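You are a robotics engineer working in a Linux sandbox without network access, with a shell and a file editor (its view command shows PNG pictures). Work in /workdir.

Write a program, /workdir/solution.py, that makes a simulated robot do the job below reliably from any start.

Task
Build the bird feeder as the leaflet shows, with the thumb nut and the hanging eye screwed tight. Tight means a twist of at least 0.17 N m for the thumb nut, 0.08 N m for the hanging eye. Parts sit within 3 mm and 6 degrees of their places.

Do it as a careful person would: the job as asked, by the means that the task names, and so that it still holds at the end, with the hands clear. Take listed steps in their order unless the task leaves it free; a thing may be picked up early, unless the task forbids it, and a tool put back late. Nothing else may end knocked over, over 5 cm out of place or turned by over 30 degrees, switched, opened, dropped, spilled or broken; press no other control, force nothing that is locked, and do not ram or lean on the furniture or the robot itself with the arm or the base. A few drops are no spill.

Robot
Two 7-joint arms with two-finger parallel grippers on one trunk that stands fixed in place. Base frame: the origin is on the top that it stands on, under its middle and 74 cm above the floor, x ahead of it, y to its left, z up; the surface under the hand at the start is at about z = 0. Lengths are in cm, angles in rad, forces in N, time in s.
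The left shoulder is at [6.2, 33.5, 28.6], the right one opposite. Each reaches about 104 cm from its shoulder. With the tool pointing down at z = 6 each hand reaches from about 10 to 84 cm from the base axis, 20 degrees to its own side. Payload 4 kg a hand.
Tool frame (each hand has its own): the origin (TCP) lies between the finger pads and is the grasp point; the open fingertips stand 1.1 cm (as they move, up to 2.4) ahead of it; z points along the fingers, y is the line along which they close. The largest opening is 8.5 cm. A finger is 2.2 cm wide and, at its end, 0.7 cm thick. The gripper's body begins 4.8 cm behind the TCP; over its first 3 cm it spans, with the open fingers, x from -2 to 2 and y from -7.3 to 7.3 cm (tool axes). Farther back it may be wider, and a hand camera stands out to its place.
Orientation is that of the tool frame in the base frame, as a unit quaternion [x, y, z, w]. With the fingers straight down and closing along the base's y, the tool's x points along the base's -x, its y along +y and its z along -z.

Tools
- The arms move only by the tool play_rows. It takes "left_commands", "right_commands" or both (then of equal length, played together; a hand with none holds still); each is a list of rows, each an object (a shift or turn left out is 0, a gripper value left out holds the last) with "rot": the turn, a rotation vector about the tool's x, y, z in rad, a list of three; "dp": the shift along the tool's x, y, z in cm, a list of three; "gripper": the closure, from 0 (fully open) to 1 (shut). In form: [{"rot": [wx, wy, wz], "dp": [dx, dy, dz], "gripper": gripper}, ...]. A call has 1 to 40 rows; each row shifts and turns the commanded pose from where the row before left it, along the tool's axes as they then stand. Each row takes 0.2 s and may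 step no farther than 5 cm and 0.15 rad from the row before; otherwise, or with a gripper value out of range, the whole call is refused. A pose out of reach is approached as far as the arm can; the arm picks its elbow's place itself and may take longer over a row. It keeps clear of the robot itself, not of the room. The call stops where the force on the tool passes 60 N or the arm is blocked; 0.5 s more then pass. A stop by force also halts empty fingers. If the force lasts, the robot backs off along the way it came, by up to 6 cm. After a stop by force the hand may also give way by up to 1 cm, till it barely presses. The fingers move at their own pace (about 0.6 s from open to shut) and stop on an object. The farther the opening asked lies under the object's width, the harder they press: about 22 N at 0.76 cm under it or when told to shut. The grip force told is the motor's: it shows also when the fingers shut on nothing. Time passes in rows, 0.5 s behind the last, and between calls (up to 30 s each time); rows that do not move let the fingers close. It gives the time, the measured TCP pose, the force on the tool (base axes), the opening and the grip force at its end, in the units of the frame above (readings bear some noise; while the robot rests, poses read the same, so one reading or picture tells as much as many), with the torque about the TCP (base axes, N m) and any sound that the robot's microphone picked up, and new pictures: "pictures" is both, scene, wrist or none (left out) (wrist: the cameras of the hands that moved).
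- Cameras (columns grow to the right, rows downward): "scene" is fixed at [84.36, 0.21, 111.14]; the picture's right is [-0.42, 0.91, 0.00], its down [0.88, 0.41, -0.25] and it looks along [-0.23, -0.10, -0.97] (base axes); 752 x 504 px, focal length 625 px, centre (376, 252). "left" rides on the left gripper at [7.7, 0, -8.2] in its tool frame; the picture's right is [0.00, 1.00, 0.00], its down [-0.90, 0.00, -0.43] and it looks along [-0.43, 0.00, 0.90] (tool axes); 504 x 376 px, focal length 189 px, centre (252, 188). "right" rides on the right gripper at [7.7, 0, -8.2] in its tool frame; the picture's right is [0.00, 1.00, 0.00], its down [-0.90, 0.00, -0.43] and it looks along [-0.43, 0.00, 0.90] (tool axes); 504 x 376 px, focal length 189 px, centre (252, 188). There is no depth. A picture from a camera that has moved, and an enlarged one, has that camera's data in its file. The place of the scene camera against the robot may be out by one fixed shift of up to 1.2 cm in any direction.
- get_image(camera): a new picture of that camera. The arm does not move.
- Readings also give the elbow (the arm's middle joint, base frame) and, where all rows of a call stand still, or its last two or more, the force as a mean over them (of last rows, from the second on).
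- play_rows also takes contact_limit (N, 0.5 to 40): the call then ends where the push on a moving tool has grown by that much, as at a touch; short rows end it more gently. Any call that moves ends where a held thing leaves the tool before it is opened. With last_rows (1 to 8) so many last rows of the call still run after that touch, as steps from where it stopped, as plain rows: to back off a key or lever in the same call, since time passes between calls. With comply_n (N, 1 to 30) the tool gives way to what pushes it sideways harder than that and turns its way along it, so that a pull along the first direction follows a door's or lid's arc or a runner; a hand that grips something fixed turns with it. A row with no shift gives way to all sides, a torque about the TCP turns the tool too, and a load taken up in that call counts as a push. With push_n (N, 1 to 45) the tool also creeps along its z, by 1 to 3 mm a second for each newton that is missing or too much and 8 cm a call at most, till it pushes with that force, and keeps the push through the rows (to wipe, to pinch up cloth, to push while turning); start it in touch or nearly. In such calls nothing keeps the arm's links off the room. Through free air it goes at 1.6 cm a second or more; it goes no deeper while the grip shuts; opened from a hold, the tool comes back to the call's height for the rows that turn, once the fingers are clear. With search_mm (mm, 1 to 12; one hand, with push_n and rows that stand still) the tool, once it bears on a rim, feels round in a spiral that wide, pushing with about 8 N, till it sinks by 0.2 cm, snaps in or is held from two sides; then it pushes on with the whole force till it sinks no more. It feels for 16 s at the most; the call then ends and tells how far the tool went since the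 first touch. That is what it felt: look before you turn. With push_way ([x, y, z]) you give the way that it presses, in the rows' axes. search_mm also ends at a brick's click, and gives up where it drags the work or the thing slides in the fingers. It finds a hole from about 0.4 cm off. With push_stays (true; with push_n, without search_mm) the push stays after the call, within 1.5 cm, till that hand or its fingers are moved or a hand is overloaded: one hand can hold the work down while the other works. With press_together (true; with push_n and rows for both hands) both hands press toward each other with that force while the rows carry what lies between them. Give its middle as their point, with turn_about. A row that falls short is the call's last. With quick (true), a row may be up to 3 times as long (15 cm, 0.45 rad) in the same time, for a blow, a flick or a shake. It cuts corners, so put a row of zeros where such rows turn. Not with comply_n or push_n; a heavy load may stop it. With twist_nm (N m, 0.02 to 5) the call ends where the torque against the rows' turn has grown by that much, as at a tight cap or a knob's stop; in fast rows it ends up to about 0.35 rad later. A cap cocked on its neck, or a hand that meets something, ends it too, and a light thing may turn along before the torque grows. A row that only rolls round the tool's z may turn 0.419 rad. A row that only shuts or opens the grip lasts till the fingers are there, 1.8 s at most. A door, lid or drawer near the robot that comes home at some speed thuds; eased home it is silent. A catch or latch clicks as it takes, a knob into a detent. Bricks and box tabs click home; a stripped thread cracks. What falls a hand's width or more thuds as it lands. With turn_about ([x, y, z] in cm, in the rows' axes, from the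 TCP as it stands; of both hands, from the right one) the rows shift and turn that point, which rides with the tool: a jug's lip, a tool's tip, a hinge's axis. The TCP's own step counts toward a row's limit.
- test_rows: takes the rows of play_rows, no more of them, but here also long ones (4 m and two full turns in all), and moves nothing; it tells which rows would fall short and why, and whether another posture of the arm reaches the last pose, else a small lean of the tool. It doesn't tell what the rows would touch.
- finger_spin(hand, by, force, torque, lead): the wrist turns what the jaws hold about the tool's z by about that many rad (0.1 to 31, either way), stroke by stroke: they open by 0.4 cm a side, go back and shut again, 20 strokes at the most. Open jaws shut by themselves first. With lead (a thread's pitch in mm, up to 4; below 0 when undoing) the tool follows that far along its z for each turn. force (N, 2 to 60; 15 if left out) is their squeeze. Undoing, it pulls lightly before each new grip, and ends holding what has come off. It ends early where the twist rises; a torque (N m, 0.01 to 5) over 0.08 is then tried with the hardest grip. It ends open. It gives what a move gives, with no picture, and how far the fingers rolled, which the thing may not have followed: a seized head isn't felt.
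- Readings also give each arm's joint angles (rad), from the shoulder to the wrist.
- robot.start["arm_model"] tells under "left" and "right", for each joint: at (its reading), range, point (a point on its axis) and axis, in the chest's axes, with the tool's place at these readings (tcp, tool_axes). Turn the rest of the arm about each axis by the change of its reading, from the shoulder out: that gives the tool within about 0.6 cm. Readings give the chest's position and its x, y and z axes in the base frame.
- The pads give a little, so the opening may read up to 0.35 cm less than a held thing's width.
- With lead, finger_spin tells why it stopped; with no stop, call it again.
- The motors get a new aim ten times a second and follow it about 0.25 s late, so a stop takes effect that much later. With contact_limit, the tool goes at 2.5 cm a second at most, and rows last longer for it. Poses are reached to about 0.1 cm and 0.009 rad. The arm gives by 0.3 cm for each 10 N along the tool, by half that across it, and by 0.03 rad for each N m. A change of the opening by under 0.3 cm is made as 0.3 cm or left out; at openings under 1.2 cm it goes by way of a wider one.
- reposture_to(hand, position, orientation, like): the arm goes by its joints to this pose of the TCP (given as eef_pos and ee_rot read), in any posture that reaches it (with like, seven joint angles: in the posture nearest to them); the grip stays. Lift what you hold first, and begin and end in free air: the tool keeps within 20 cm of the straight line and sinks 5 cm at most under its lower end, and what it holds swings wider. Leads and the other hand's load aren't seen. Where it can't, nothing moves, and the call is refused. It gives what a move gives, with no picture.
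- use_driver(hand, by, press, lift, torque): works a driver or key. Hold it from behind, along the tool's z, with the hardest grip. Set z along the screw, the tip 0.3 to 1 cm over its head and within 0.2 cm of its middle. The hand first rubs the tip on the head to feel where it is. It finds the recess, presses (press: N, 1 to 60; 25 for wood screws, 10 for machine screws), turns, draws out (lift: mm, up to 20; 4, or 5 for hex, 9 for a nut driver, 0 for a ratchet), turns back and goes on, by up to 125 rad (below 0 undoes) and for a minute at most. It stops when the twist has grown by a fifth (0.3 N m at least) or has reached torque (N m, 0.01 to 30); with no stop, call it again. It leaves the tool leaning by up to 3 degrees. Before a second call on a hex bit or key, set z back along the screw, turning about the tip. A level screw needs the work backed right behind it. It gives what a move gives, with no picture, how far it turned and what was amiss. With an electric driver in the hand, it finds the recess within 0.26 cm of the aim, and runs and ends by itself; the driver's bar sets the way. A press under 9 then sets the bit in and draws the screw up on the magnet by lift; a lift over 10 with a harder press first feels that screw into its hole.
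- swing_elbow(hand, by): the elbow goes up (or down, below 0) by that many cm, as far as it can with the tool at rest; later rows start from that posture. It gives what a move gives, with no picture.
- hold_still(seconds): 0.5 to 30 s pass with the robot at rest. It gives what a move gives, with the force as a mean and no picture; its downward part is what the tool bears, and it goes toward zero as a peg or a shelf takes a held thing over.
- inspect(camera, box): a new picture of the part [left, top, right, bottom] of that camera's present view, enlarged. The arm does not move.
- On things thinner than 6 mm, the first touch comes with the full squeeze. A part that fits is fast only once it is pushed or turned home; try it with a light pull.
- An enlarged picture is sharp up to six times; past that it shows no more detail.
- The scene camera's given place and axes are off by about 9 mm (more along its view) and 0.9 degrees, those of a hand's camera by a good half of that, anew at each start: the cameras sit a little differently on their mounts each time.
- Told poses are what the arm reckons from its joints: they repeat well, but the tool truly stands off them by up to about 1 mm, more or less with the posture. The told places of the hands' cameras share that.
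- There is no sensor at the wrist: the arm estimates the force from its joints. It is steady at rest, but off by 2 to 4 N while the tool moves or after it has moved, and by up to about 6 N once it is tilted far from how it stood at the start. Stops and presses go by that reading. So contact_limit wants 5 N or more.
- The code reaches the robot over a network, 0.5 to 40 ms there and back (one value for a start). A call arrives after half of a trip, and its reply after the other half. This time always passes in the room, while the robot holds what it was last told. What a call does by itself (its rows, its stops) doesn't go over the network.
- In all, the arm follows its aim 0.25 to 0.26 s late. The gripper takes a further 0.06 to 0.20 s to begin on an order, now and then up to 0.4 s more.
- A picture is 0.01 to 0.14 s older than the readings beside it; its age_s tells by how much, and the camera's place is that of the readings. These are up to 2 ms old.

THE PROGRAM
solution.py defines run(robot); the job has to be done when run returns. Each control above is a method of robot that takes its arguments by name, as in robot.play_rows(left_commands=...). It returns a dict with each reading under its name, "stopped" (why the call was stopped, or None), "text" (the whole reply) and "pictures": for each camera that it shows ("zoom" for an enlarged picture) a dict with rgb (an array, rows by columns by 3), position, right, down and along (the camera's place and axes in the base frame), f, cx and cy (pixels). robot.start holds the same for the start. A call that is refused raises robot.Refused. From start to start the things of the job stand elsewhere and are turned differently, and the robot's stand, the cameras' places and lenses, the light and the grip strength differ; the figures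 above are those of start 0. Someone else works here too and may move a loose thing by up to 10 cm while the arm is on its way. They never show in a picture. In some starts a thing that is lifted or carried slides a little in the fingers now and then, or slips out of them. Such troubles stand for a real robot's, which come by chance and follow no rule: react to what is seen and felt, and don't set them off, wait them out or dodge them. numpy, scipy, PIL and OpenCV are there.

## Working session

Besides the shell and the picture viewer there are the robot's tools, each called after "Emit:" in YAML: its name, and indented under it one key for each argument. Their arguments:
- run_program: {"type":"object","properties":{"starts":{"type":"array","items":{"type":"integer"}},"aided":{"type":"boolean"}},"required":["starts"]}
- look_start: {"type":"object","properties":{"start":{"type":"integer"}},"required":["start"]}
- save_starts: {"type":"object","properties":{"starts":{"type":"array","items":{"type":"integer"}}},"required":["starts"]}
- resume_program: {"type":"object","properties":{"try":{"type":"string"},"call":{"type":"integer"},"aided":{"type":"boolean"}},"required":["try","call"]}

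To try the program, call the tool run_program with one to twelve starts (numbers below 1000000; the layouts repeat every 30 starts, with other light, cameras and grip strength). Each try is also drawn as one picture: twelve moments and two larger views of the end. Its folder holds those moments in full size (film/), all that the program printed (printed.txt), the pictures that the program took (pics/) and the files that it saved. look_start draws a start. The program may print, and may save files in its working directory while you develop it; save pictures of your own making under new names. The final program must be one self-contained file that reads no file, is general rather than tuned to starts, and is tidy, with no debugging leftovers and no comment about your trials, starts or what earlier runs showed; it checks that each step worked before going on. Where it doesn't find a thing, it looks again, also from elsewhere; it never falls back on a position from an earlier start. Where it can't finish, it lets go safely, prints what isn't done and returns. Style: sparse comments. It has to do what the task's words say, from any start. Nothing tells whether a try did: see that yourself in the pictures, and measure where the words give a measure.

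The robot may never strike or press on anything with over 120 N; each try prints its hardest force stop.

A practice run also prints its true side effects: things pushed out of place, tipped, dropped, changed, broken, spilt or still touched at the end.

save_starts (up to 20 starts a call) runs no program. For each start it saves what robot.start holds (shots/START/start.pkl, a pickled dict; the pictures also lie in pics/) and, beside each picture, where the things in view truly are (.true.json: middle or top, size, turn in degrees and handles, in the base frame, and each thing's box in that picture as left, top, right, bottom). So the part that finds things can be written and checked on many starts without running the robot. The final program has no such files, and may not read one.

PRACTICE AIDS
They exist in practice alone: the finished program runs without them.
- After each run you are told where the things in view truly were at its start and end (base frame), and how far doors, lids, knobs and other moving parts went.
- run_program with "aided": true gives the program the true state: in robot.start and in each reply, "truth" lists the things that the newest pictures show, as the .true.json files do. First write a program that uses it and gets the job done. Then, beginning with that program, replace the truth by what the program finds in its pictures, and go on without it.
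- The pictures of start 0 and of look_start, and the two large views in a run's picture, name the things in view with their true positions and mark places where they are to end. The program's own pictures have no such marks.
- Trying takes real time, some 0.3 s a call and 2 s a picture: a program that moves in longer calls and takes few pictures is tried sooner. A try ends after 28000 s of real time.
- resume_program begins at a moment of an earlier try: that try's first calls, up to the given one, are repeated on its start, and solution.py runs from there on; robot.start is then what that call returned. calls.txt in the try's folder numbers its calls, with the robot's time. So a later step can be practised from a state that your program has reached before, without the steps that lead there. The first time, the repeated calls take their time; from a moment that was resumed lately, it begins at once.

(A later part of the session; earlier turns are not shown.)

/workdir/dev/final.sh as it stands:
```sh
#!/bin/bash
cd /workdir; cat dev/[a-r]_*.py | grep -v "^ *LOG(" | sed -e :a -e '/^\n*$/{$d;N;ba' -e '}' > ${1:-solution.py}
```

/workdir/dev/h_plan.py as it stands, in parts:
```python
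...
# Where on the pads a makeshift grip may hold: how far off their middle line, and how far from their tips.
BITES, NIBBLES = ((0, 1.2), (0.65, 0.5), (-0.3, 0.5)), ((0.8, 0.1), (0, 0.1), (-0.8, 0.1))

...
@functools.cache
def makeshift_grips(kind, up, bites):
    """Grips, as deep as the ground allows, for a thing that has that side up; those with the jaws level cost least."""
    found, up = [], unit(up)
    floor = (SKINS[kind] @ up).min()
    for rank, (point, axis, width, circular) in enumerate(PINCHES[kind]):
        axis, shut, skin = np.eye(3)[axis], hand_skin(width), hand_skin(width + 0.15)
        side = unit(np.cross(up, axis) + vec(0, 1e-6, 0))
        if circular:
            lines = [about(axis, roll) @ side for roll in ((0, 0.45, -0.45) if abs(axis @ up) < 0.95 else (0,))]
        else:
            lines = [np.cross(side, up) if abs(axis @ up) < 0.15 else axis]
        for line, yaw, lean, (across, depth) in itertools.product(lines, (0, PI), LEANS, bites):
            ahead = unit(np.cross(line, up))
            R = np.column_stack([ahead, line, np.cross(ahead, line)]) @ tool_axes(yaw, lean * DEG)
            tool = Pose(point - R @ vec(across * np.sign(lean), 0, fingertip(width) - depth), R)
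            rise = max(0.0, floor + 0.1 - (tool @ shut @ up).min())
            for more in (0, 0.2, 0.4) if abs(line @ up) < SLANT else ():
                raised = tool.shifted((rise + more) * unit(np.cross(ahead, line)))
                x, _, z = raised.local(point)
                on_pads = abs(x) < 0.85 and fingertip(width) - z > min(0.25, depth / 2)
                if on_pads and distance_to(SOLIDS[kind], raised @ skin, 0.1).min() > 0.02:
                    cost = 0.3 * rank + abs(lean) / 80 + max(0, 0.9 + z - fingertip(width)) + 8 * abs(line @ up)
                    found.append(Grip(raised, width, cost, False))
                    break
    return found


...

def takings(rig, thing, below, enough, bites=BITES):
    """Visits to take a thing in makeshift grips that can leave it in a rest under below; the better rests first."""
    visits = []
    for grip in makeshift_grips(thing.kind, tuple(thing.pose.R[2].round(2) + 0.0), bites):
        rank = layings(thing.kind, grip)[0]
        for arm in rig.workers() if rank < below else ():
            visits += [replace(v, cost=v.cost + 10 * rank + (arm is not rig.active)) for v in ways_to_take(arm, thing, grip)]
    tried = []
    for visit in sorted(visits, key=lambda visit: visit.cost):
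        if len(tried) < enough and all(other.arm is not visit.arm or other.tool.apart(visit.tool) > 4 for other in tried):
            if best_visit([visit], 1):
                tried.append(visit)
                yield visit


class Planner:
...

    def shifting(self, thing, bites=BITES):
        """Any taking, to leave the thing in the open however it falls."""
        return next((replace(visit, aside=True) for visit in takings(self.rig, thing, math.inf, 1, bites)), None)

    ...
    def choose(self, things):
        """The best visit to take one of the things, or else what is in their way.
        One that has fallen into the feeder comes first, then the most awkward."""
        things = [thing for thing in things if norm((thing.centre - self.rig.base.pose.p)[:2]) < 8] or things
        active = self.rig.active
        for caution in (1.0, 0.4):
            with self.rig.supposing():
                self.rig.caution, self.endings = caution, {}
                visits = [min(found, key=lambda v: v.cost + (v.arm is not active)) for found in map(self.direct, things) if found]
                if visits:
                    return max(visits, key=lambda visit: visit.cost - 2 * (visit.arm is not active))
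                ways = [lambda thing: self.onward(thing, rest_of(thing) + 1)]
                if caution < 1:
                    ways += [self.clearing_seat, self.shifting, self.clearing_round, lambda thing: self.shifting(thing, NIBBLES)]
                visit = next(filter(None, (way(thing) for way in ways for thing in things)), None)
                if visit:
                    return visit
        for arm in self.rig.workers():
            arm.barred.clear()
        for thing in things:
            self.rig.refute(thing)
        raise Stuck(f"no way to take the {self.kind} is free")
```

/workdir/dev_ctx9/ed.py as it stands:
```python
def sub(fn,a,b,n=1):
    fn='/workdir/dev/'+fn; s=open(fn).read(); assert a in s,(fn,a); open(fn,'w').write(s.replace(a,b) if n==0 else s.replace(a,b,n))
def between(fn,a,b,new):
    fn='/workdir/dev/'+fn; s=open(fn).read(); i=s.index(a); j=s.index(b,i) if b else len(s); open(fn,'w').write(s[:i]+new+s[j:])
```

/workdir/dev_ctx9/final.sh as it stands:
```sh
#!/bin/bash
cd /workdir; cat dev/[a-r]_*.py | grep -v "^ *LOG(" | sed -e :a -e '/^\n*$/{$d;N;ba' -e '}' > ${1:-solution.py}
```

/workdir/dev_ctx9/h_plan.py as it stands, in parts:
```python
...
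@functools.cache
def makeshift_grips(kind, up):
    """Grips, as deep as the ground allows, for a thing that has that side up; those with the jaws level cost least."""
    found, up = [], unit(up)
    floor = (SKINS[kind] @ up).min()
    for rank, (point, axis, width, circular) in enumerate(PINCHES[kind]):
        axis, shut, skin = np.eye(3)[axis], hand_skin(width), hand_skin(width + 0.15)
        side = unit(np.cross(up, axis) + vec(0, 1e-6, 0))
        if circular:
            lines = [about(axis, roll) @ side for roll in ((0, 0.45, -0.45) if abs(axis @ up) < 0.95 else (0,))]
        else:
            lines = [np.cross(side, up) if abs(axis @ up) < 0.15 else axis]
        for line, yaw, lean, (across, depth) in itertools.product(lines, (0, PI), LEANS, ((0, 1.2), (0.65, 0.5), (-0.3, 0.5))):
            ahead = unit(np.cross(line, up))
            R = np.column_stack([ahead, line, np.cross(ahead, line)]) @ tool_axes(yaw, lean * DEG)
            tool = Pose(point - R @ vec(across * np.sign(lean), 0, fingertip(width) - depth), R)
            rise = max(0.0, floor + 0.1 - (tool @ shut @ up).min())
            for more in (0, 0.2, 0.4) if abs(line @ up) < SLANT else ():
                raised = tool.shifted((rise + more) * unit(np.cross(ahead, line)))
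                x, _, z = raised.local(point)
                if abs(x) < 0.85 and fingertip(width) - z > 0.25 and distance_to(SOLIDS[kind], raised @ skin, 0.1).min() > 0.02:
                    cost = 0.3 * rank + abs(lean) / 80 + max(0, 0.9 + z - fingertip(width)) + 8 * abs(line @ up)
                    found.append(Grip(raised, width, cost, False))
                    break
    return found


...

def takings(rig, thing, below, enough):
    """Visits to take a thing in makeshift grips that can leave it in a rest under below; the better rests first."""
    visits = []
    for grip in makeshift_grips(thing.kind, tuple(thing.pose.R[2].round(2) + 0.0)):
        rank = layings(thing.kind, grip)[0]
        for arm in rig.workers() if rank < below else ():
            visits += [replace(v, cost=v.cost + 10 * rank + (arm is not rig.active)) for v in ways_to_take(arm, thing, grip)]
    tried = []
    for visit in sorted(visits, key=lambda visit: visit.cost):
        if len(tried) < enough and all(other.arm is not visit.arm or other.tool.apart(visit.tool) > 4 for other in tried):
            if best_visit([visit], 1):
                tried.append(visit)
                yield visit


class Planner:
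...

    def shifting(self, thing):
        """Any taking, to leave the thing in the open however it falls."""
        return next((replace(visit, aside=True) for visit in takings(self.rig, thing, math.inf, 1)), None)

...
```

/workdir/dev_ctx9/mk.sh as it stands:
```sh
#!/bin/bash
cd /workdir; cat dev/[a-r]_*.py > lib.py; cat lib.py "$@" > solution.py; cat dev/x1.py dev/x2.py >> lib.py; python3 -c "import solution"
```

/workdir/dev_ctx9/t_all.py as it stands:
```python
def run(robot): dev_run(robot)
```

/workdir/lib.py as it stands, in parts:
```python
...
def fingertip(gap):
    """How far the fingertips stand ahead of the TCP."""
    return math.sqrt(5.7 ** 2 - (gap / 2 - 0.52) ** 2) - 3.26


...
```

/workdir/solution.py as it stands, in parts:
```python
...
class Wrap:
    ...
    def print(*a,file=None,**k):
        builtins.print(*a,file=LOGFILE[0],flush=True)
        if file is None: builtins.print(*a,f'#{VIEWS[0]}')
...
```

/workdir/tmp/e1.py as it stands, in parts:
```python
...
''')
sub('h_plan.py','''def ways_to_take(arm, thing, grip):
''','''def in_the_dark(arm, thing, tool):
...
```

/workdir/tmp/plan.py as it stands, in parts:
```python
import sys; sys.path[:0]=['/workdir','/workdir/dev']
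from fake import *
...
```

```bash
cd /workdir && cp -r dev dev_ctx10 && python3 - <<'E'
import sys; sys.path.insert(0,'/workdir/dev')
from ed import *
sub('h_plan.py',"BITES, NIBBLES = ((0, 1.2), (0.65, 0.5), (-0.3, 0.5)), ((0.8, 0.1), (0, 0.1), (-0.8, 0.1))","BITES = ((0, 1.2), (0.65, 0.5), (-0.3, 0.5))")
sub('h_plan.py',"def makeshift_grips(kind, up, bites):","def makeshift_grips(kind, up):")
sub('h_plan.py',"LEANS, bites):","LEANS, BITES):")
sub('h_plan.py',"fingertip(width) - z > min(0.25, depth / 2)","fingertip(width) - z > 0.25")
sub('h_plan.py',"def takings(rig, thing, below, enough, bites=BITES):","def takings(rig, thing, below, enough):")
sub('h_plan.py',"round(2) + 0.0), bites):","round(2) + 0.0)):")
sub('h_plan.py',"def shifting(self, thing, bites=BITES):","def shifting(self, thing):")
sub('h_plan.py',"math.inf, 1, bites))","math.inf, 1))")
sub('h_plan.py',", self.clearing_round, lambda thing: self.shifting(thing, NIBBLES)]",", self.clearing_round]")
E
grep -n "NIBBLES\|bites\|BITES" dev/*.py; bash dev/mk.sh dev/x1.py dev/x2.py dev/t_all.py && time bash tmp/all.sh tmp/plan.py 330
```

```text
dev/h_plan.py:7:BITES = ((0, 1.2), (0.65, 0.5), (-0.3, 0.5))
dev/h_plan.py:63:        for line, yaw, lean, (across, depth) in itertools.product(lines, (0, PI), LEANS, BITES):
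0 pe:r> pe:r> pe:r> pe:r>* co:r> ri:r> tu:r*> ri:r> tu:r> ro:r>* nu:r> ey:r_*r^*r*> sim 382 cpu 21
1 pe:r*> pe:r> pe:r> pe:r> co:r> ri:r*>* tu:r*> ri:r*>* tu:r*> ro:r> nu:r> ey:l*^r> sim 428 cpu 21
2 pe:r> pe:r> pe:r> pe:r>* co:r*> ri:r*>* tu:r> ri:r> tu:r> ro:r^r> nu:r> ey:r_*r^r*> sim 335 cpu 23
3 pe:r> pe:r> pe:r> pe:r> co:r> ri:r> tu:r>* ri:r*>* tu:r> ro:r> nu:r>* ey:r_l^l> sim 293 cpu 20
4 pe:l> pe:l> pe:l> pe:l> co:l> ri:l*> tu:l> ri:l> tu:l> ro:l> nu:l> ey:l_l^l> sim 222 cpu 18
5 pe:r> pe:r*> pe:r> pe:r> co:r> ri:r*> tu:r> ri:r*>* tu:r> ro:r> nu:l>* ey:r_r^*r*> sim 514 cpu 24
6 pe:l> pe:l>* pe:r> pe:r> co:r> ri:r> tu:r*> ri:r> tu:r> ro:r> nu:r> ey:r^*r*> sim 332 cpu 20
7 pe:r*> pe:r> pe:r> pe:r^l> co:l*> ri:l>* tu:l> ri:l> tu:l> ro:r> nu:r>* ey:l^r> sim 357 cpu 20
8 pe:r> pe:r> pe:r> pe:r>* co:r*> ri:r^r> tu:r> ri:r> tu:r> ro:r> nu:r> ey:r_r^r>* sim 282 cpu 24
9 pe:r> pe:r> pe:l> pe:r> co:r*> ri:r>* tu:r*> ri:r> tu:r> ro:r> nu:r*^*r> ey:r^*r>* sim 436 cpu 27
10 pe:r> pe:r> pe:r> pe:r> co:r> ri:r*^r>* tu:r*> ri:r*> tu:r> ro:r> nu:r> ey:r_l^r> sim 324 cpu 24
11 pe:r> pe:r> pe:r> pe:r>* co:r> ri:r*> tu:r*> ri:r*>* tu:r> ro:r> nu:r>* ey:r*^*r*> sim 521 cpu 25
12 pe:r> pe:r*> pe:r> pe:l> co:l>* ri:l>* tu:l> ri:l> tu:l> ro:r> nu:r>* ey:r_r*^r>* sim 375 cpu 22
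13 pe:r>* pe:r> pe:r> pe:r> co:r> ri:r> tu:r> ri:r*> tu:r> ro:r>* nu:r> ey:r_r*^*r> sim 355 cpu 23
14 pe:r>* pe:r> pe:r> pe:r>* co:r> ri:r*> tu:r> ri:r> tu:r> ro:r> nu:l>* ey:l*^*l*>* sim 447 cpu 22
15 pe:r> pe:r> pe:r*>* pe:l>* co:l> ri:l> tu:l> ri:r>* tu:r> ro:r> nu:r> ey:r*^*r*> sim 447 cpu 22
16 pe:r> pe:r*> pe:l>* pe:l> co:l> ri:l> tu:l> ri:r*> tu:r> ro:l> nu:l*^*l>* ey:l_r*^*r>* sim 582 cpu 26
17 pe:r>* pe:r*> pe:r>* pe:l*> co:l> ri:l> tu:l*> ri:l> tu:l> ro:r>* nu:r>* ey:r^*r>* sim 566 cpu 24
18 pe:r> pe:r>* pe:l> pe:l> co:l> ri:l> tu:l> ri:l> tu:l> ro:l> nu:l> ey:l^l> sim 228 cpu 15
19 pe:r*> pe:r> pe:r> pe:r> co:r*>* ri:r>* tu:r> ri:r> tu:r> ro:r> nu:r> ey:r^*r*> sim 419 cpu 20
20 pe:r> pe:r> pe:r> pe:l> co:l> ri:l> tu:l> ri:l> tu:l> ro:r> nu:r> ey:r_r^*r*> sim 329 cpu 20
21 pe:r> pe:r> pe:r> pe:l[no free way to the place perch [ 18. -30.  12.]] pe:r> co:r> ri:r> tu:r> ri:r> tu:r> ro:l> nu:r> ey:r_r^r>* sim 248 cpu 42
22 pe:l> pe:l> pe:l> pe:r>* co:r> ri:r>* tu:r> ri:r*>* tu:r> ro:r> nu:r> ey:r*^r*>* sim 478 cpu 20
23 pe:r> pe:r> pe:r> pe:r^*l> co:l*> ri:l^l> tu:l> ri:l*>* tu:l> ro:r> nu:r> ey:l*^r> sim 381 cpu 23
24 pe:r> pe:r> pe:r> pe:r> co:r> ri:r*> tu:r> ri:r> tu:r> ro:r> nu:r> ey:r*^*r> sim 257 cpu 16
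25 pe:l> pe:l> pe:l> pe:r> co:r*> ri:r> tu:r> ri:r> tu:r*> ro:l> nu:l^*l>* ey:l_l^l>* sim 421 cpu 24
26 pe:l> pe:l> pe:l>* pe:l*>* co:l*> ri:l> tu:l*> ri:l*> tu:l> ro:l> nu:l> ey:l^l> sim 359 cpu 15
27 pe:r> pe:r> pe:r> pe:l> co:l> ri:l> tu:l> ri:l> tu:l> ro:r> nu:r> ey:r*^*r> sim 265 cpu 17
28 pe:r> pe:r> pe:r> pe:l> co:l> ri:l> tu:l> ri:l> tu:l> ro:r>* nu:r> ey:r_r^*r*> sim 305 cpu 21
29 pe:l> pe:l> pe:l> pe:l^r*>* co:r*>* ri:r> tu:r*>* ri:l*>* tu:l> ro:l> nu:l*^l>* ey:l*^*l> sim 809 cpu 51
real	6m23.776s
user	11m23.650s
sys	0m0.463s
```

```bash
cd /workdir && cat dev/h_plan.py | sed -n 95,361p; cat tmp/plan.py
```

```text
    for rank, tilt in enumerate(RESTS[kind]):
        for tip in (0,) + TIPS.get(kind, ()) * (rank == 0):
            poses = [resting(kind, tilt + tip, 0) @ Pose(R=rot_z(k * PI / 2)) for k in range(4 if tilt + tip else 1)]
            poses += [resting(kind, 180 - tip, 0) @ Pose(R=rot_z(k * PI)) for k in (0, 1) if kind in ("ring", "tube") and not rank]
            tools = [(pose, pose @ grip.tool) for pose in poses[::1 if kind in ROUND else 2]]
            drops = [(pose, 0.07 - (tool @ skin)[:, 2].min()) for pose, tool in tools
                     if tool.R[2, 2] < (-0.45 if kind in TIPS else -0.3) and abs(tool.R[2, 1]) < 0.1]
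            poses = [pose.shifted(max(drop, 0) * UP) for pose, drop in drops if drop < (0.4 if rank else 0)]
            if poses:
                return rank, poses
    poses = [Pose(R=tool_axes(0, lean * DEG)) @ grip.tool.inverse() for lean in (0, 20, -20, 40, -40)]
    points = np.vstack([SKINS[kind], grip.tool @ skin])
    poses = [pose.shifted(-vec(*(pose @ BOUNDS[kind][0])[:2], (pose @ points)[:, 2].min())) for pose in poses]
    return len(RESTS[kind]), [min(poses, key=lambda pose: (pose @ BOUNDS[kind][0])[2])]


def settled(kind, pose):
    """How a thing lies once it has been let go."""
    if kind in ("ring", "tube") and pose.tilt > 2.5:
        return Pose((pose @ (2 * BOUNDS[kind][0])) * vec(1, 1, 0))
    return Pose(pose.p * vec(1, 1, 0)) if kind in TIPS and 0.05 < pose.tilt < 0.7 else pose


@dataclass
class Visit:
    """A way down to where a thing is taken or left. place: the thing's pose there."""
    arm: Arm
    thing: Thing
    legs: list
    place: Pose
    cost: float
    grip: Grip = None
    seat: Seat = None
    aside: bool = False

    @property
    def tool(self):
        return self.legs[1].pose


def ease(arm, tool):
    """A rough cost of a pose for an arm; infinite where it is plainly out of reach."""
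    line = tool.p - arm.chain.wrist * tool.R[:, 2] - arm.chain.shoulder
    span = norm(line)
    if tool.R[2, 2] > -0.3 or abs(tool.R[2, 1]) > SLANT or not 26 < span < arm.chain.upper + arm.chain.fore - 0.8:
        return math.inf
    return ((span - 52) / 20) ** 2 + 0.1 * abs(wrap(tool.yaw - arm.pose.yaw)) + 2 * max(0, unit(line) @ tool.R[:, 2] - 0.2)


def good_visits(visits, enough):
    """The first few visits that can be made, the likeliest first."""
    for visit in sorted((v for v in visits if v.cost < math.inf), key=lambda v: v.cost):
        arm, legs = visit.arm, visit.legs
        if not visit.seat and arm.times_barred(visit.tool):
            continue
        if enough and arm.tool_clear([visit.tool], legs[1]) and len(arm.chain.postures(visit.tool)[0]):
            costs = arm.postures_for(legs)[1]
            if len(costs) and arm.way_clear(legs[0].pose, legs):
                visit.cost += costs.min() + (0 if arm.tool_clear([visit.tool], replace(legs[1], room=1.0)) else 0.6)
                enough -= 1
                yield visit


def best_visit(visits, enough):
    return min(good_visits(visits, enough), key=lambda visit: visit.cost, default=None)


def on_rod(rig, thing):
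    return norm((thing.centre - rig.base.pose.p)[:2]) < 2.6


def half_turn(tool, thing):
    return [Leg(tool @ Pose(R=rot_z(roll)), 4.0, 0.2, spare=(thing,)) for roll in (PI / 2, PI, PI + 0.3)]


def in_the_dark(arm, thing, tool):
    """Whether something stands between the hand's camera and the thing on the way down."""
    eye = tool @ arm.camera.mount.p
    lines = np.vstack([np.linspace(thing.centre, eye + rise * UP, 12)[1:] for rise in (0, RISE)])
    others = [other for other in arm.rig.loose() if other is not thing and other.kind not in FIXTURES]
    return any(other.distance(lines, 0.5).min() < 0.4 for other in others)


def ways_to_take(arm, thing, grip):
    rise = max(RISE, ROD_TOP + 4 - thing.centre[2]) if on_rod(arm.rig, thing) else RISE
    spun = thing.pose.tilt < 0.3 if grip.final else thing.level and thing.kind in ROUND
    for symmetry in symmetries(thing.kind if grip.final else "nut") if spun else [Pose()]:
        tool = thing.pose @ symmetry @ grip.tool
        cost = grip.cost + ease(arm, tool)
        cost += 2.5 * (cost < math.inf and in_the_dark(arm, thing, tool))
        for margin, room, extra in ((1.0, 0.3, 0.0), (0.5, 0.3, 1.0), (0.4, 0.05, 4.0)) if cost < math.inf else ():
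            gap = min(grip.width + 2 * margin, OPEN)
            legs = [Leg(tool.shifted(rise * UP), gap, 1.0), Leg(tool, gap, room, spare=(thing,), table=0.06),
                    Leg(tool, grip.width, room / 3, spare=(thing,), table=0.06)] + half_turn(tool, thing) * thing.fitted
            yield Visit(arm, thing, legs, thing.pose, cost + extra, grip)


def visit_to_take(arm, thing, grip, enough=3):
    return best_visit(ways_to_take(arm, thing, grip), enough)


def visit_to_seat(arm, thing, hold, width, seats, enough=3):
    base, visits = arm.rig.base, []
    for seat in seats:
        for symmetry in symmetries("nut" if seat.kind == "eye" else seat.kind):
            place = base.pose @ seat.pose @ symmetry
            tool = place @ hold.inverse()
            rise = RISE if seat.kind == "perch" else ROD_TOP + RISE - place.p[2]
            legs = [Leg(tool.shifted(rise * UP), width, 1.0, hold @ SKINS[seat.kind], (thing,)),
                    Leg(tool, width + 1.0, 0.2, spare=(thing,)),
                    Leg(tool @ Pose((0, 0, -6)), width + 1.0, 0.2, spare=(thing,))]
            if seat.kind in SCREWED:
                legs[2:] = half_turn(tool, thing)
            cost = (ease(arm, tool) + ease(arm, legs[0].pose)) / 2 + 5 * arm.times_barred(tool)
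            visits.append(Visit(arm, thing, legs, place, cost, seat=seat))
    return best_visit(visits, enough)


def visits_to_lay(arm, thing, hold, grip, spot):
    """The grip may have been taken on any of the thing's like sides."""
    side = (grip.tool @ hold).yaw
    side = Pose(R=rot_z(side if thing.kind in ROUND else PI * round(side / PI)))
    for yaw, pose in itertools.product(np.arange(18) * PI / 9, layings(thing.kind, grip)[1]):
        place = Pose(spot, rot_z(yaw)) @ pose @ side
        tool = place @ hold.inverse()
        legs = [Leg(tool.shifted(RISE * UP), grip.width, 1.0, hold @ SKINS[thing.kind], (thing,)),
                Leg(tool, min(grip.width + 2.0, OPEN), 1.0, spare=(thing,), table=-0.15)]
        yield Visit(arm, thing, legs, place, ease(arm, tool))


def table_points(rig, margin, step):
    """A grid over the part of the table where things have been seen."""
    hull = cv2.convexHull(np.array(rig.ground or [(25, -40), (25, 40), (65, 40), (65, -40)], np.float32))
    grid = itertools.product(np.arange(-30, 100, step), np.arange(-90, 90, step))
    return np.array([(x, y, 1.5) for x, y in grid if cv2.pointPolygonTest(hull, (x, y), True) > -margin]).reshape(-1, 3)


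def free_spots(rig, thing):
    """Open places on the table, with the room round each."""
    spots = table_points(rig, -1.5, 3.0)
    room = np.min([other.distance(spots, 20) - other.doubt for other in rig.things if other is not thing], 0)
    room -= np.linalg.norm(SKINS[thing.kind][:, :2], axis=1).max()
    return [(spot * vec(1, 1, 0), min(r, 9.0)) for spot, r in zip(spots, room) if r > 2.5]


def good_spots(rig, thing, arm, takers, count):
    """A few roomy places, well apart, that are handy for an arm and for one of those that take over."""
    def remoteness(spot, a):
        return ((norm((spot - a.chain.shoulder)[:2]) - 47) / 16) ** 2

    def cost(spot, room):
        return remoteness(spot, arm) + min(remoteness(spot, a) for a in takers) - room / 2.5

    chosen = []
    for spot, _ in sorted(free_spots(rig, thing), key=lambda entry: cost(*entry)):
        if len(chosen) < count and all(norm(spot - other) > 7 for other in chosen):
            chosen.append(spot)
    return chosen


def takings(rig, thing, below, enough):
    """Visits to take a thing in makeshift grips that can leave it in a rest under below; the better rests first."""
    visits = []
    for grip in makeshift_grips(thing.kind, tuple(thing.pose.R[2].round(2) + 0.0)):
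        rank = layings(thing.kind, grip)[0]
        for arm in rig.workers() if rank < below else ():
            visits += [replace(v, cost=v.cost + 10 * rank + (arm is not rig.active)) for v in ways_to_take(arm, thing, grip)]
    tried = []
    for visit in sorted(visits, key=lambda visit: visit.cost):
        if len(tried) < enough and all(other.arm is not visit.arm or other.tool.apart(visit.tool) > 4 for other in tried):
            if best_visit([visit], 1):
                tried.append(visit)
                yield visit


class Planner:
    """Finds which hand takes which thing for a step, and where the thing is set down between."""

    def __init__(self, rig, seats):
        self.rig, self.seats, self.kind = rig, seats, seats[0].kind
        self.endings = {}

    def ending(self, arm, grip, thing):
        """The cost of seating the thing from a grip, or None."""
        if (arm, grip) not in self.endings:
            visit = visit_to_seat(arm, thing, grip.tool.inverse(), grip.width, self.seats, 2)
            self.endings[arm, grip] = visit.cost + arm.vain_grips.count(grip) if visit else None
        return self.endings[arm, grip]

    def finishers(self, thing):
        return [arm for arm in self.rig.workers() if any(self.ending(arm, grip, thing) is not None for grip in GRIPS[self.kind])]

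    def direct(self, thing, enough=3):
        """Takings from which the thing goes straight to its seat."""
        found = []
        for arm in self.rig.workers() if thing.pose.tilt < 0.3 else ():
            fitting = (grip for grip in GRIPS[self.kind] if self.ending(arm, grip, thing) is not None)
            visits = filter(None, (visit_to_take(arm, thing, grip, enough) for grip in fitting))
            for visit in itertools.islice(visits, enough):
                visit.cost += self.endings[arm, visit.grip]
                found.append(visit)
        return found

    def relay(self, arm, thing, hold, grip, effort=10):
        """A visit that sets a thing down where it is a step nearer to its seat."""
        finishers = self.finishers(thing)
        for spot in good_spots(self.rig, thing, arm, finishers, effort) if finishers else ():
            for visit in good_visits(visits_to_lay(arm, thing, hold, grip, spot), 1 + effort // 2):
                with self.rig.supposing(thing, settled(self.kind, visit.place)):
                    if self.direct(thing, 1) or self.onward(thing, rest_of(thing), 2):
                        return visit
        return None

    def onward(self, thing, below, effort=10):
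        """A taking from which the thing can be set down in a rest under below, a step nearer to its seat."""
        visits = takings(self.rig, thing, min(below, len(RESTS[self.kind])), effort)
        return next((v for v in visits if self.relay(v.arm, thing, v.grip.tool.inverse(), v.grip, effort)), None)

    def shifting(self, thing):
        """Any taking, to leave the thing in the open however it falls."""
        return next((replace(visit, aside=True) for visit in takings(self.rig, thing, math.inf, 1)), None)

    def clearing(self, point, possible):
        """A taking of a part near a point without which something is possible."""
        others = [other for other in self.rig.loose() if other.kind not in FIXTURES and 0 < norm(other.centre - point) < 24]
        others.sort(key=lambda other: norm(other.centre - point))
        for group in [[other] for other in others] + [others]:
            with contextlib.ExitStack() as stack:
                for other in group:
                    stack.enter_context(self.rig.supposing(other, Pose(-100 * UP)))
                helps = possible()
            visit = helps and next(filter(None, map(self.shifting, group)), None)
            if visit:
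                return visit
        return None

    def clearing_seat(self, thing):
        point = self.rig.base.pose @ self.seats[0].pose.p
        return None if self.finishers(thing) else self.clearing(point, lambda: Planner(self.rig, self.seats).finishers(thing))

    def clearing_round(self, thing):
        return self.clearing(thing.centre, lambda: self.shifting(thing))

    def choose(self, things):
        """The best visit to take one of the things, or else what is in their way.
        One that has fallen into the feeder comes first, then the most awkward."""
        things = [thing for thing in things if norm((thing.centre - self.rig.base.pose.p)[:2]) < 8] or things
        active = self.rig.active
        for caution in (1.0, 0.4):
            with self.rig.supposing():
                self.rig.caution, self.endings = caution, {}
                visits = [min(found, key=lambda v: v.cost + (v.arm is not active)) for found in map(self.direct, things) if found]
                if visits:
                    return max(visits, key=lambda visit: visit.cost - 2 * (visit.arm is not active))
                ways = [lambda thing: self.onward(thing, rest_of(thing) + 1)]
                if caution < 1:
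                    ways += [self.clearing_seat, self.shifting, self.clearing_round]
                visit = next(filter(None, (way(thing) for way in ways for thing in things)), None)
                if visit:
                    return visit
        for arm in self.rig.workers():
            arm.barred.clear()
        for thing in things:
            self.rig.refute(thing)
        raise Stuck(f"no way to take the {self.kind} is free")


import sys; sys.path[:0]=['/workdir','/workdir/dev']
from fake import *
import lib
class Stop(Exception): pass
def do(v,s):
    a=v.arm
    if rig.active is not a: a.other.park()
    rig.active=a; r=F.rep
    try: a.travel(v.legs); a.set_gap(v.legs[0].gap); a.go([l.pose for l in v.legs[1:]])
    except Blocked as e: a.barred.append(v.tool); out.append(s+f'[{e} {v.thing.kind} {v.legs[0].pose.p.round()}]'); return None
    return s+'*'*(F.rep>r)
def job():
  for seats in STEPS:
    k=seats[0].kind; seats=list(seats); s=k[:2]+':'; it=0
    while seats:
        it+=1
        if it>16: raise Stop(s+'LOOP')
        a=next((a for a in rig.arms.values() if a.held),None); P=Planner(rig,seats)
        if not a:
            try: v=P.choose([t for t in rig.of_kind(k) if not t.fitted])
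            except Failed as e:
                th=([t for t in rig.of_kind(k) if not t.fitted]+[Thing(k,Pose())])[0]; out.append(s+'FAIL'+str(th.centre.round())); th.fitted=True; th.pose=rig.base.pose@seats.pop().pose; continue
            a=v.arm; r=do(v,s+a.name[0]+'!'*v.aside+'?'*(rig.caution<1))
            if not r: continue
            s=r; a.held,a.hold,a.grip=v.thing,(v.tool.inverse()@v.thing.pose).turned(R.normal(0,1,3)*vec(.005,.03,.01),vec(0,0,1.2)).shifted(R.normal(0,.07,3)),v.grip; a.setbacks=0; a.set_gap(v.grip.width); a.go([v.legs[0].pose],strict=False); aside=v.aside
            continue
        t=a.held; w=None
        for plan,ample in itertools.product(() if aside or t.kind!=k else (lambda:a.grip.final and a.setbacks<2 and visit_to_seat(a,t,a.hold,a.grip.width,seats),lambda:Planner(rig,seats).relay(a,t,a.hold,a.grip)),(rig.supposing,contextlib.nullcontext)):
            with ample(): w=w or plan()
        if w and w.seat: a.setbacks+=1
        elif w: a.vain_grips.append(a.grip)
        if not w:
            s+='a'; lib.lay=lambda v:v
            try: w=set_aside(a)
            except Stuck: raise Stop(s+'NOROOM')
        r=do(w,s+('>' if w.seat else '^' if w.place.tilt<.1 else '/' if w.place.tilt<.7 else '_'))
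        if not r: continue
        s=r; a.held=None; a.set_gap(w.legs[-1].gap); t.pose=settled(t.kind,w.place)
        if not w.seat and rest_of(t)==len(RESTS[t.kind]): t.pose=resting(t.kind,RESTS[t.kind][1],w.place.yaw).shifted(t.centre*vec(1,1,0))
        if not w.seat: t.pose=standing(t,t.pose)
        if w.seat:
            k in SCREWED and a.go([a.pose@Pose((0,0,-6))]); t.fitted=True; seats.remove(w.seat); out.append(s); s=k[:2]+':'; it=0
        else: a.go([w.legs[0].pose],strict=False)
for n in map(int,sys.argv[1:]):
    F=Fake(n); rig=Rig(F); rig.things+=truth_of(n); t0=time.time(); out=[]; lib.LOGFILE[0]=open("/dev/null","w"); [setattr(a.camera,"calibrated",True) for a in rig.arms.values()]; rig.ground=[t.centre[:2] for t in rig.things[1:] if t.kind!='leaflet']
    R=np.random.default_rng(n+int(os.environ.get('DROP',0)))
    for t in rig.loose() if os.environ.get('DROP') else ():
        if t.kind not in FIXTURES+('roof',) and R.random()<.7:
            old=t.pose
            for _ in range(9):
                t.pose=resting(t.kind,R.choice(RESTS[t.kind][1:]),R.uniform(0,7)).shifted((old@BOUNDS[t.kind][0]+R.normal(0,3,3))*vec(1,1,0))
                if rig.plausible(t): break
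            else: t.pose=old
    try: job()
    except (Stop,Failed) as e: out.append(str(e))
    print(n,' '.join(out),'sim',round(F.t),'cpu',round(time.time()-t0),flush=True)
```

```bash
cd /workdir && cat dev/e_move.py
```

```text
# ---------------------------------------------------------------- moving

OPEN = 8.5
HIGH = 40.0
ROW_STEP, ROW_SWING = 4.5, 0.14
LEVERS = vec(80, 80, 60, 60, 30, 35, 12)


class Blocked(Failed):
    """The arm did not get where it was sent."""


@dataclass
class Leg:
    """A straight piece of a way: where it ends, the opening, the room to keep and what may be touched."""
    pose: Pose
    gap: float = OPEN
    room: float = 1.5
    load: np.ndarray = None
    spare: tuple = ()
    table: float = 0.4


class Arm:
    def __init__(self, rig, name):
        self.rig, self.name = rig, name
        self.chain = Chain(rig.state["arm_model"][name], np.array(rig.state["chest position"]))
        self.berths = [angle if name == "left" else -angle for angle in (1.1, 1.4, 0.8, 1.75, 0.5, 0.2)]
        self.aim, self.parked, self.barred = self.pose, None, []
        self.held, self.hold, self.grip, self.setbacks, self.vain_grips = None, None, None, 0, []
        self.camera = HandCamera(self)

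    @property
    def other(self):
        return self.rig.arms["right" if self.name == "left" else "left"]

    def reading(self, key):
        return self.rig.state[f"{self.name}_{key}"]

    @property
    def pose(self):
        return Pose(self.reading("eef_pos"), Rotation.from_quat(self.reading("ee_rot")).as_matrix())

    @property
    def q(self):
        return np.array([self.reading("joint angles")])

    @property
    def gap(self):
        return self.reading("finger_gap")

    @property
    def load(self):
        return None if self.held is None else self.hold @ SKINS[self.held.kind]

    def leg(self, pose, room):
        return Leg(pose, self.gap, room, self.load)

    def times_barred(self, tool):
        """How often the arm has failed to get to about that pose."""
        return sum(tool.apart(other) < 5 for other in self.barred)

    def balls(self, q):
        """Centres and radii of balls that cover the links, from the elbow to the wrist first."""
        points, _, tcp, R = self.chain.forward(q)
        shoulder, elbow, wrist, flange = (points[:, j] for j in (1, 3, 5, 6))
        centres = [elbow + t * (wrist - elbow) for t in np.linspace(0, 1, 7)] + [(wrist + flange) / 2]
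        centres += [shoulder + t * (elbow - shoulder) for t in np.linspace(0.3, 0.85, 5)]
        centres += [flange, tcp - 7 * R[:, :, 2], tcp]
        return np.stack(centres, 1), vec(8, 6, 5, 5, 5, 7, 8, 6, 6, 6, 6, 6, 7, 9.5, 10, 5)

    def obstacles(self, whole):
        """Balls to keep out of: round the column and the shoulder, or round the whole arm."""
        balls = [(vec(*self.chain.shoulder[:2], z), 5.7) for z in np.arange(0, 24, 2.5)]
        balls += [(self.chain.shoulder, 10.0), (self.chain.shoulder + 6 * UP, 9.0)]
        if whole:
            centres, radii = self.balls(self.q)
            balls += zip(centres[0], radii + 2)
        return balls

    def screen(self, whole):
        """Balls behind which the arm hides things."""
        return [(centre, 0.7 * radius + 1.2) for centre, radius in self.obstacles(whole)]

    def tool_clear(self, poses, leg):
        """Whether the hand and its load keep their room at these poses. The rod is so thin that it gets a test of its own."""
        gap = math.ceil(min(leg.gap, OPEN) * 10 - 0.3) / 10
        hand = np.vstack([pose @ hand_skin(gap) for pose in poses])
        if hand[:, 2].min() < leg.table:
            return False
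        points = hand if leg.load is None else np.vstack([hand] + [pose @ leg.load for pose in poses])
        low, high = points.min(0), points.max(0)
        for thing in self.rig.things:
            room = leg.room + self.rig.caution * thing.doubt
            if thing is self.held or thing in leg.spare:
                continue
            if norm(thing.centre - np.clip(thing.centre, low, high)) < BOUNDS[thing.kind][1] + room:
                if thing.distance(points, room + 0.01).min() < room:
                    return False
                if thing.kind == "base":
                    rod = np.vstack([pose.local(thing.pose @ ROD) for pose in poses])
                    if distance_to(hand_solids(gap)[1], rod, 0.4).min() < 0.35:
                        return False
        for centre, radius in self.other.obstacles(not self.rig.planning) + self.obstacles(False):
            room = radius + 0.5 * self.rig.planning * self.rig.caution
            if norm(centre - np.clip(centre, low, high)) < room and np.linalg.norm(points - centre, axis=1).min() < room:
                return False
        return True

    def links_clear(self, track):
        """For each track of joint angles, whether the links stay clear. One that is too near already may come no nearer."""
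        centres, radii = self.balls(np.vstack([self.q, track.reshape(-1, 7)]))
        rig, points = self.rig, centres[:, :13].reshape(-1, 3)
        others, sizes = map(np.array, zip(*self.other.obstacles(not rig.planning)))
        lowest = np.tile([20 + 3 * rig.planning] + [1.5 + rig.planning] * 12, len(centres))
        rooms = [points[:, 2] - lowest, (np.linalg.norm(points[:, None] - others, axis=2) - sizes).min(1)]
        rooms += [thing.distance(points, 14) - rig.caution * (0.3 + rig.planning + thing.doubt) for thing in rig.things]
        rooms = np.reshape(rooms, (len(rooms), -1, 13)) - radii[:13]
        good = rooms[:, 1:] > (0 if rig.planning else np.minimum(rooms[:, :1] - 0.15, 0))
        return good.all((0, 2)).reshape(len(track), -1).all(1)

    def way_clear(self, start, legs):
        for leg in legs:
            if not self.tool_clear(start.steps_to(leg.pose, max(1.0, 1.5 * leg.room), 0.15), leg):
                return False
            start = leg.pose
        return True

    def can_follow(self, q, start, legs):
        """The postures among q from which the arm can go the way, and the joints on it."""
        poses = []
        for leg in legs:
            poses += start.steps_to(leg.pose, ROW_STEP, ROW_SWING)
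            start = leg.pose
        track, good = self.chain.follow(q, poses)
        if good.any():
            good[good] = self.links_clear(track[good])
        return good, track

    def postures_for(self, legs):
        """The postures at the first leg's end from which the other legs can be gone, each with a cost."""
        q, swivels = self.chain.postures(legs[0].pose)
        if not len(q):
            return q, swivels
        good, track = self.can_follow(q, legs[0].pose, legs)
        return q[good], (np.abs(swivels) + self.strain(track))[good]

    def strain(self, track):
        """How near tracks come to a joint's end or to a stretched or twisted wrist."""
        tight = np.maximum(0, 0.35 - np.abs(track[:, :, 5]).min(1)) + np.maximum(0, 0.35 - self.chain.room(track).min(1))
        return 4 * tight + 1.5 * np.maximum(0, np.abs(track[:, :, 4]).max(1) - 1.8)

    def overhead(self, pose, height):
        """A pose at that height above the given one, drawn in to what the arm reaches."""
        p = vec(*pose.p[:2], max(height, pose.p[2]))
        line = p - self.chain.wrist * pose.R[:, 2] - self.chain.shoulder
        if p[2] - pose.p[2] > 0.1:
            span = norm(line[:2])
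            wanted = np.clip(span, 0.9 * max(line[2], 30) - 4, math.sqrt(max(68 ** 2 - line[2] ** 2, 1)))
            p[:2] += line[:2] / span * (wanted - span)
        return Pose(p, pose.R)

    def arc(self, a, b, roll):
        """Poses from a to b round the shoulder, with that roll about the vertical."""
        u, v = a.p - self.chain.shoulder, b.p - self.chain.shoulder
        sweep, rest = wrap(bearing(v) - bearing(u)), rotvec_of(a.R.T @ rot_z(-roll) @ b.R)
        for t in np.linspace(0, 1, 2 + int(max(abs(sweep) / 0.35, abs(roll) / 1.5)))[1:]:
            out = ((1 - t) * norm(u[:2]) + t * norm(v[:2])) * heading(bearing(u) + t * sweep)
            yield Pose(self.chain.shoulder + out + ((1 - t) * u[2] + t * v[2]) * UP, rot_z(t * roll) @ a.R @ turn(t * rest))

    def crossings(self, start, goal, height):
        """Ways that go up to a height, across with any roll, and down."""
        a, b = self.overhead(start, height), self.overhead(goal, height)
        for roll in sorted(wrap(b.yaw - a.yaw) + vec(0, -2 * PI, 2 * PI), key=abs):
            if abs(roll) < 7.5:
                yield [self.leg(a, 0.5)] + [self.leg(pose, 2.5) for pose in self.arc(a, b, roll)] + [self.leg(goal, 0.5)]

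    def lift(self, pose, q):
        """For each posture, the highest pose over the given one that it reaches with ease, and the joints there."""
        poses, raised = [pose] * len(q), q.copy()
        for height in (h for h in (16, 22, 31, HIGH) if h > pose.p[2]):
            for top in (pose.shifted((height - pose.p[2]) * UP), self.overhead(pose, height)):
                good, track = self.can_follow(q, pose, [self.leg(top, 0.3)])
                good &= self.chain.room(track[:, -1]) > 0.25
                if good.any() and self.way_clear(pose, [self.leg(top, 0.3)]):
                    poses, raised[good] = [top if g else old for g, old in zip(good, poses)], track[good, -1]
        return poses, raised

    def route(self, goals):
        """Joint angles that lead, on straight lines, to one of the given postures; grown from both ends."""
        ends = self.chain.forward(np.vstack([self.q, goals]))[2]

        def free(a, b):
            line = np.linspace(a, b, 2 + int(np.abs(b - a) @ LEVERS / 3))
            for track in np.array_split(line, 1 + len(line) // 8):
                _, _, tcp, R = self.chain.forward(track)
                room = min(3.0, 0.2 + 0.2 * np.linalg.norm(tcp[:, None] - ends, axis=2).min())
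                leg = Leg(None, self.gap, room, self.load, table=room)
                if not self.links_clear(track[None])[0] or not self.tool_clear(list(map(Pose, tcp, R)), leg):
                    return False
            return True

        def grow(tree, towards, most):
            way = min(tree, key=lambda way: np.abs(way[-1] - towards) @ LEVERS)
            q = way[-1] + (towards - way[-1]) * min(1, most / max(np.abs(towards - way[-1]) @ LEVERS, 1e-6))
            if free(way[-1], q):
                tree.append(way + [q])
                return tree[-1]
            return None

        way = next(([self.q[0], q] for q in goals if free(self.q[0], q)), None)
        trees, span = ([[self.q[0]]], [[q] for q in goals]), np.vstack([self.q, goals])
        low, high = np.maximum(span.min(0) - 0.9, self.chain.low + 0.25), np.minimum(span.max(0) + 0.9, self.chain.high - 0.25)
        for k in range(0 if way else 600):
            one = grow(trees[k % 2], self.rig.random.uniform(low, high), self.rig.random.uniform(10, 80))
            other = one and grow(trees[1 - k % 2], one[-1], math.inf)
            if other:
                way = (one + other[-2::-1])[::-1 if k % 2 else 1]
                break
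        while way and len(way) > 1:
            way = way[next((k for k in range(len(way) - 1, 1, -1) if free(way[0], way[k])), 1):]
            yield way[0]

    def hop(self, q):
        """Goes by the joints in short hops, so that the robot keeps to the straight line between them."""
        line = list(np.linspace(self.q[0], q, 2 + int(np.max(np.abs(q - self.q[0]) * np.minimum(LEVERS, 50)) / 25))[1:])
        while line:
            p, R = (value[0] for value in self.chain.forward(line[0][None])[2:])
            try:
                self.command("reposture_to", hand=self.name, position=p.tolist(),
                             orientation=Rotation.from_matrix(R).as_quat().tolist(), like=line[0].tolist())
            except Blocked:
                if np.abs(line[0] - self.q[0]).max() < 0.15:
                    return False
                line.insert(0, (self.q[0] + line[0]) / 2)
                continue
            self.aim = self.pose
            LOG('hop', round(np.abs(self.q[0] - line[0]).max(), 2), round(norm(self.pose.p - p), 2), self.rig.state['time'])
            if np.abs(self.q[0] - line.pop(0)).max() > 0.3:
                return False
        return True

    def try_way(self, way, legs, strain=math.inf):
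        """Goes a way if it is free and ends in a posture from which the legs can be gone."""
        good, track = self.can_follow(self.q, self.pose, way)
        if good[0]:
            good, track = self.can_follow(track[:, -1], legs[0].pose, legs)
        if not good[0] or self.strain(track)[0] > strain or not self.way_clear(self.pose, way):
            return False
        return self.accepts(way + legs[1:]) and self.go([leg.pose for leg in way])

    def back_off(self):
        """Rises till the hand and its load are free of everything."""
        for _ in range(12):
            if self.pose.p[2] > HIGH or self.tool_clear([self.pose], replace(self.leg(None, 0.4), table=1.0)):
                break
            self.go([self.pose.shifted(2.5 * UP)], step=1.0, contact_limit=12)

    def travel(self, legs):
        """Goes to the first leg's end, in a posture from which the other legs can be gone."""
        self.back_off()
        start, goal = self.pose, legs[0].pose
        postures, costs = self.postures_for(legs)
        if not len(postures):
            raise Blocked("no posture reaches the place")
        if norm(goal.p - start.p) < 15 and self.try_way([self.leg(goal, min(legs[0].room, 0.8))], legs):
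            return
        for height in sorted({max(h, min(start.p[2], goal.p[2])) for h in (13, 22, 31, HIGH)}):
            if any(self.try_way(way, legs, costs.min() + 0.6) for way in self.crossings(start, goal, height)):
                return
        (raised,), _ = self.lift(start, self.q)
        if self.accepts([Leg(raised)]):
            self.go([raised], strict=False)
        tops, postures = self.lift(goal, postures)
        for _ in range(3):
            order = np.argsort(costs + np.abs(postures - self.q) @ LEVERS / 300)[:3]
            if all(self.hop(q) for q in self.route(postures[order])) and min(map(self.pose.apart, tops)) < 3:
                if self.try_way([self.leg(goal, 0.3)], legs):
                    return
                costs[np.abs(postures - self.q).sum(1).argmin()] += 10
        raise Blocked("no free way to the place")

    def rows(self, poses, step=ROW_STEP, swing=ROW_SWING):
        """Rows go on from the commanded pose, which is kept in aim."""
        if self.aim.apart(self.pose, 25) > 0.6:
            self.aim = self.pose
        rows, last = [], self.aim
        for goal in poses:
            if rows and last.apart(goal) < 1e-3:
                continue
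            for pose in last.steps_to(goal, step, swing):
                rows.append({"dp": last.local(pose.p).tolist(), "rot": rotvec_of(last.R.T @ pose.R).tolist()})
                last = pose
        return rows

    def accepts(self, legs):
        """Whether the robot itself sees no trouble on a way."""
        rows = self.rows([leg.pose for leg in legs], 30, 0.6)
        try:
            return "fall short" not in self.rig.robot.test_rows(**{f"{self.name}_commands": rows})["text"]
        except self.rig.robot.Refused:
            return True

    def command(self, control, **arguments):
        reply = self.rig.call(control, **arguments)
        if self.held and (self.gap < min(0.25, self.grip.width - 0.4) or "left the tool" in (reply["stopped"] or "")):
            self.drop()
        return reply

    def play(self, rows, **options):
        for k in range(0, len(rows), 40):
            reply = self.command("play_rows", **{f"{self.name}_commands": rows[k:k + 40]}, **options)
            if reply["stopped"]:
                break
        return reply

    def drop(self):
        thing, self.held = self.held, None
        thing.pose, self.aim = self.pose @ self.hold, self.pose
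        self.rig.forget(thing)
        raise Failed(f"the {thing.kind} slipped out of the fingers")

    def go(self, poses, step=ROW_STEP, swing=ROW_SWING, strict=True, rest=0, **options):
        rows, start, goal = self.rows(poses, step, swing), self.aim, poses[-1]
        stopped = self.play(rows + [{}] * rest, **options)["stopped"]
        self.aim = self.pose if stopped else goal
        if stopped and "row's line" in stopped and len(poses) == 1:
            self.aim = min(start.steps_to(goal, 0.02, 0.002), key=self.pose.apart)
        if strict and (stopped or self.pose.apart(goal) > 1.0):
            raise Blocked(f"the {self.name} arm fell short by {self.pose.apart(goal):.1f} cm ({stopped})")
        return not stopped

    def go_exactly(self, goal):
        """In free air, to within the arm's finest step."""
        for _ in range(3):
            self.go([goal], rest=2)
            off, turned = self.pose.p - goal.p, rotvec_of(self.pose.R @ goal.R.T)
            if np.abs(off).max() < 0.075 and norm(turned) < 0.009:
                break
            self.aim = Pose(goal.p + off * (np.abs(off) > 0.05), self.pose.R if norm(turned) >= 0.009 else goal.R)

    def set_gap(self, gap):
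        return self.play([{"gripper": float(np.clip(1 - gap / 8.53, 0, 1))}])

    def berth(self, angle):
        """Holds the hand high, at a bearing from the shoulder; tells whether that worked."""
        place = vec(*self.chain.shoulder[:2], HIGH + 2) + 36 * heading(angle)
        for more in (0, 0.8, -0.8):
            yaw = self.pose.yaw + angle - bearing(self.pose.p - self.chain.shoulder)
            with contextlib.suppress(Blocked):
                self.travel([self.leg(Pose(place, tool_axes(yaw + more)), 2.5)])
                return True
        return False

    def park(self):
        """Takes the arm off to its side; tells whether it moved."""
        if self.parked is not None and norm(self.pose.p - self.parked) < 3:
            return False
        if any(map(self.berth, self.berths)):
            self.parked = self.pose.p
        return True

    def uncover(self, points):
        """Goes where the arm hides the least of some points from the scene camera."""
        self.park()
        eye, shown = self.rig.scene.wide.frame.p, {}
        points = points[past_balls(points, eye, self.screen(False))]
        for angle in self.berths if len(points) else ():
            if not shown or self.berth(angle):
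                shown[angle] = past_balls(points, eye, self.screen(True)).mean()
                if shown[angle] > 0.8:
                    return
        if shown:
            self.berth(max(shown, key=shown.get))


class Rig:
    """The robot and what is known of the table."""

    def __init__(self, robot):
        self.robot, self.state = robot, dict(robot.start)
        self.things = [Thing("trunk", Pose())]
        self.ground, self.riders, self.refuted, self.sidings, self.lost, self.hidden = [], [], [], [], {}, set()
        self.ready, self.planning, self.caution, self.active, self.random = False, False, 1.0, None, np.random.default_rng(0)
        self.arms = {name: Arm(self, name) for name in HANDS}
        self.scene = SceneCamera(self)

    def call(self, control, **arguments):
        try:
            reply = getattr(self.robot, control)(**arguments)
        except self.robot.Refused as refusal:
            raise Blocked(f"{control} was refused ({refusal})") from refusal
        self.state.update(reply)
        return reply

    @contextlib.contextmanager
    def supposing(self, thing=None, pose=None):
        """Plans as if the idle arm were parked, and a thing stood at a pose."""
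        planning, real = self.planning, thing and (thing.pose, thing.doubt)
        self.planning = True
        if thing:
            thing.pose, thing.doubt = pose, 0.0
        try:
            yield
        finally:
            self.planning = planning
            if thing:
                thing.pose, thing.doubt = real

    def of_kind(self, kind):
        return [thing for thing in self.things if thing.kind == kind]

    def workers(self):
        return [arm for arm in self.arms.values() if arm.camera.calibrated]

    def loose(self):
        held = [arm.held for arm in self.arms.values()]
        return [thing for thing in self.things if thing.kind in TINT_OF and not thing.fitted and thing not in held]

    def missing(self):
        kinds = [thing.kind for thing in self.things + self.riders]
        return [kind for kind, count in COUNTS.items() if kinds.count(kind) < count]

    def floors(self, thing):
        """The heights of what a thing there may rest on."""
        near = thing.kind not in FIXTURES and any(h.distance(thing.centre[None], 7)[0] < 6 for h in self.of_kind("holder"))
        return (0.0,) + LEDGES * near

    def plausible(self, thing):
        """Whether a thing rests on something and runs into nothing."""
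        points, others = thing.pose @ SKINS[thing.kind], [other for other in self.things if other is not thing]
        if any(other.distance(points, 0.1).min() < -0.35 - other.doubt or norm(other.centre - thing.centre) < 1 for other in others):
            return False
        if any(old.kind == thing.kind and norm(old.centre - thing.centre) < 1 for old in self.refuted):
            return False
        lowest = min(points[:, 2].min(), thing.pose.p[2])
        feet = points[points[:, 2] < points[:, 2].min() + 0.3]
        return abs(lowest) < 0.45 or (lowest > 0 and any(np.median(other.distance(feet, 1)) < 0.35 for other in others))

    def add(self, thing):
        self.things.append(thing)
        if thing.kind != "leaflet":
            self.ground.append(thing.centre[:2])
        if thing.kind == "base" and "base" in self.lost:
            old, self.things = self.lost["base"], self.things + self.riders
            pose = Pose(thing.pose.p, rot_z(old.yaw + wrap(thing.pose.yaw - old.yaw, PI / 2)))
            thing.pose, self.riders = old, []
            self.move(thing, pose, thing.doubt)

    def move(self, thing, pose, doubt=0.0):
        """What is fitted goes with the base."""
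        for rider in self.things if thing.kind == "base" else ():
            if rider.fitted:
                rider.pose = pose @ thing.pose.inverse() @ rider.pose
        thing.pose, thing.doubt = pose, doubt

    def forget(self, thing):
        self.lost[thing.kind] = thing.pose
        if thing.kind == "base":
            self.riders = [other for other in self.things if other.fitted]
        self.things = [other for other in self.things if other is not thing and other not in self.riders]

    def refute(self, thing):
        """Forgets a thing that has proved not to lie as it seemed; one picture will not put it there again."""
        self.refuted.append(thing)
        self.forget(thing)

    @property
    def base(self):
        return self.of_kind("base")[0]
```

```bash
cd /workdir && bash dev/final.sh && wc -l solution.py && grep -n "LOG\|BUG\|open(\|truth\|print(" solution.py; python3 -m pyflakes solution.py 2>&1 | head; python3 - <<'E'
import ast,re,collections
s=open('/workdir/solution.py').read(); t=ast.parse(s)
words=collections.Counter(re.findall(r'[A-Za-z_]\w*',s))
for n in ast.walk(t):
    if isinstance(n,(ast.FunctionDef,ast.ClassDef)) and words[n.name]<2 and not n.name.startswith('__'): print('unused',n.name)
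    if isinstance(n,ast.Name) and isinstance(n.ctx,ast.Store) and words[n.id]<2: print('unused var',n.id)
    if isinstance(n,ast.Attribute) and isinstance(n.ctx,ast.Store) and words[n.attr]<2: print('unused attr',n.attr)
    if isinstance(n,(ast.Import,ast.ImportFrom)):
        for a in n.names:
            if words[a.asname or a.name]<2: print('unused import',a.name)
print(max(map(len,s.splitlines())))
E
```

```text
2635 solution.py
2606:            print(f"Setback: {trouble}.")
2632:        print("The feeder is built.")
2634:        print(f"Stopped: {trouble}. Not done:", ", ".join(seat.kind for seats in steps for seat in seats))
python3.13: No module named pyflakes
unused run
135
```

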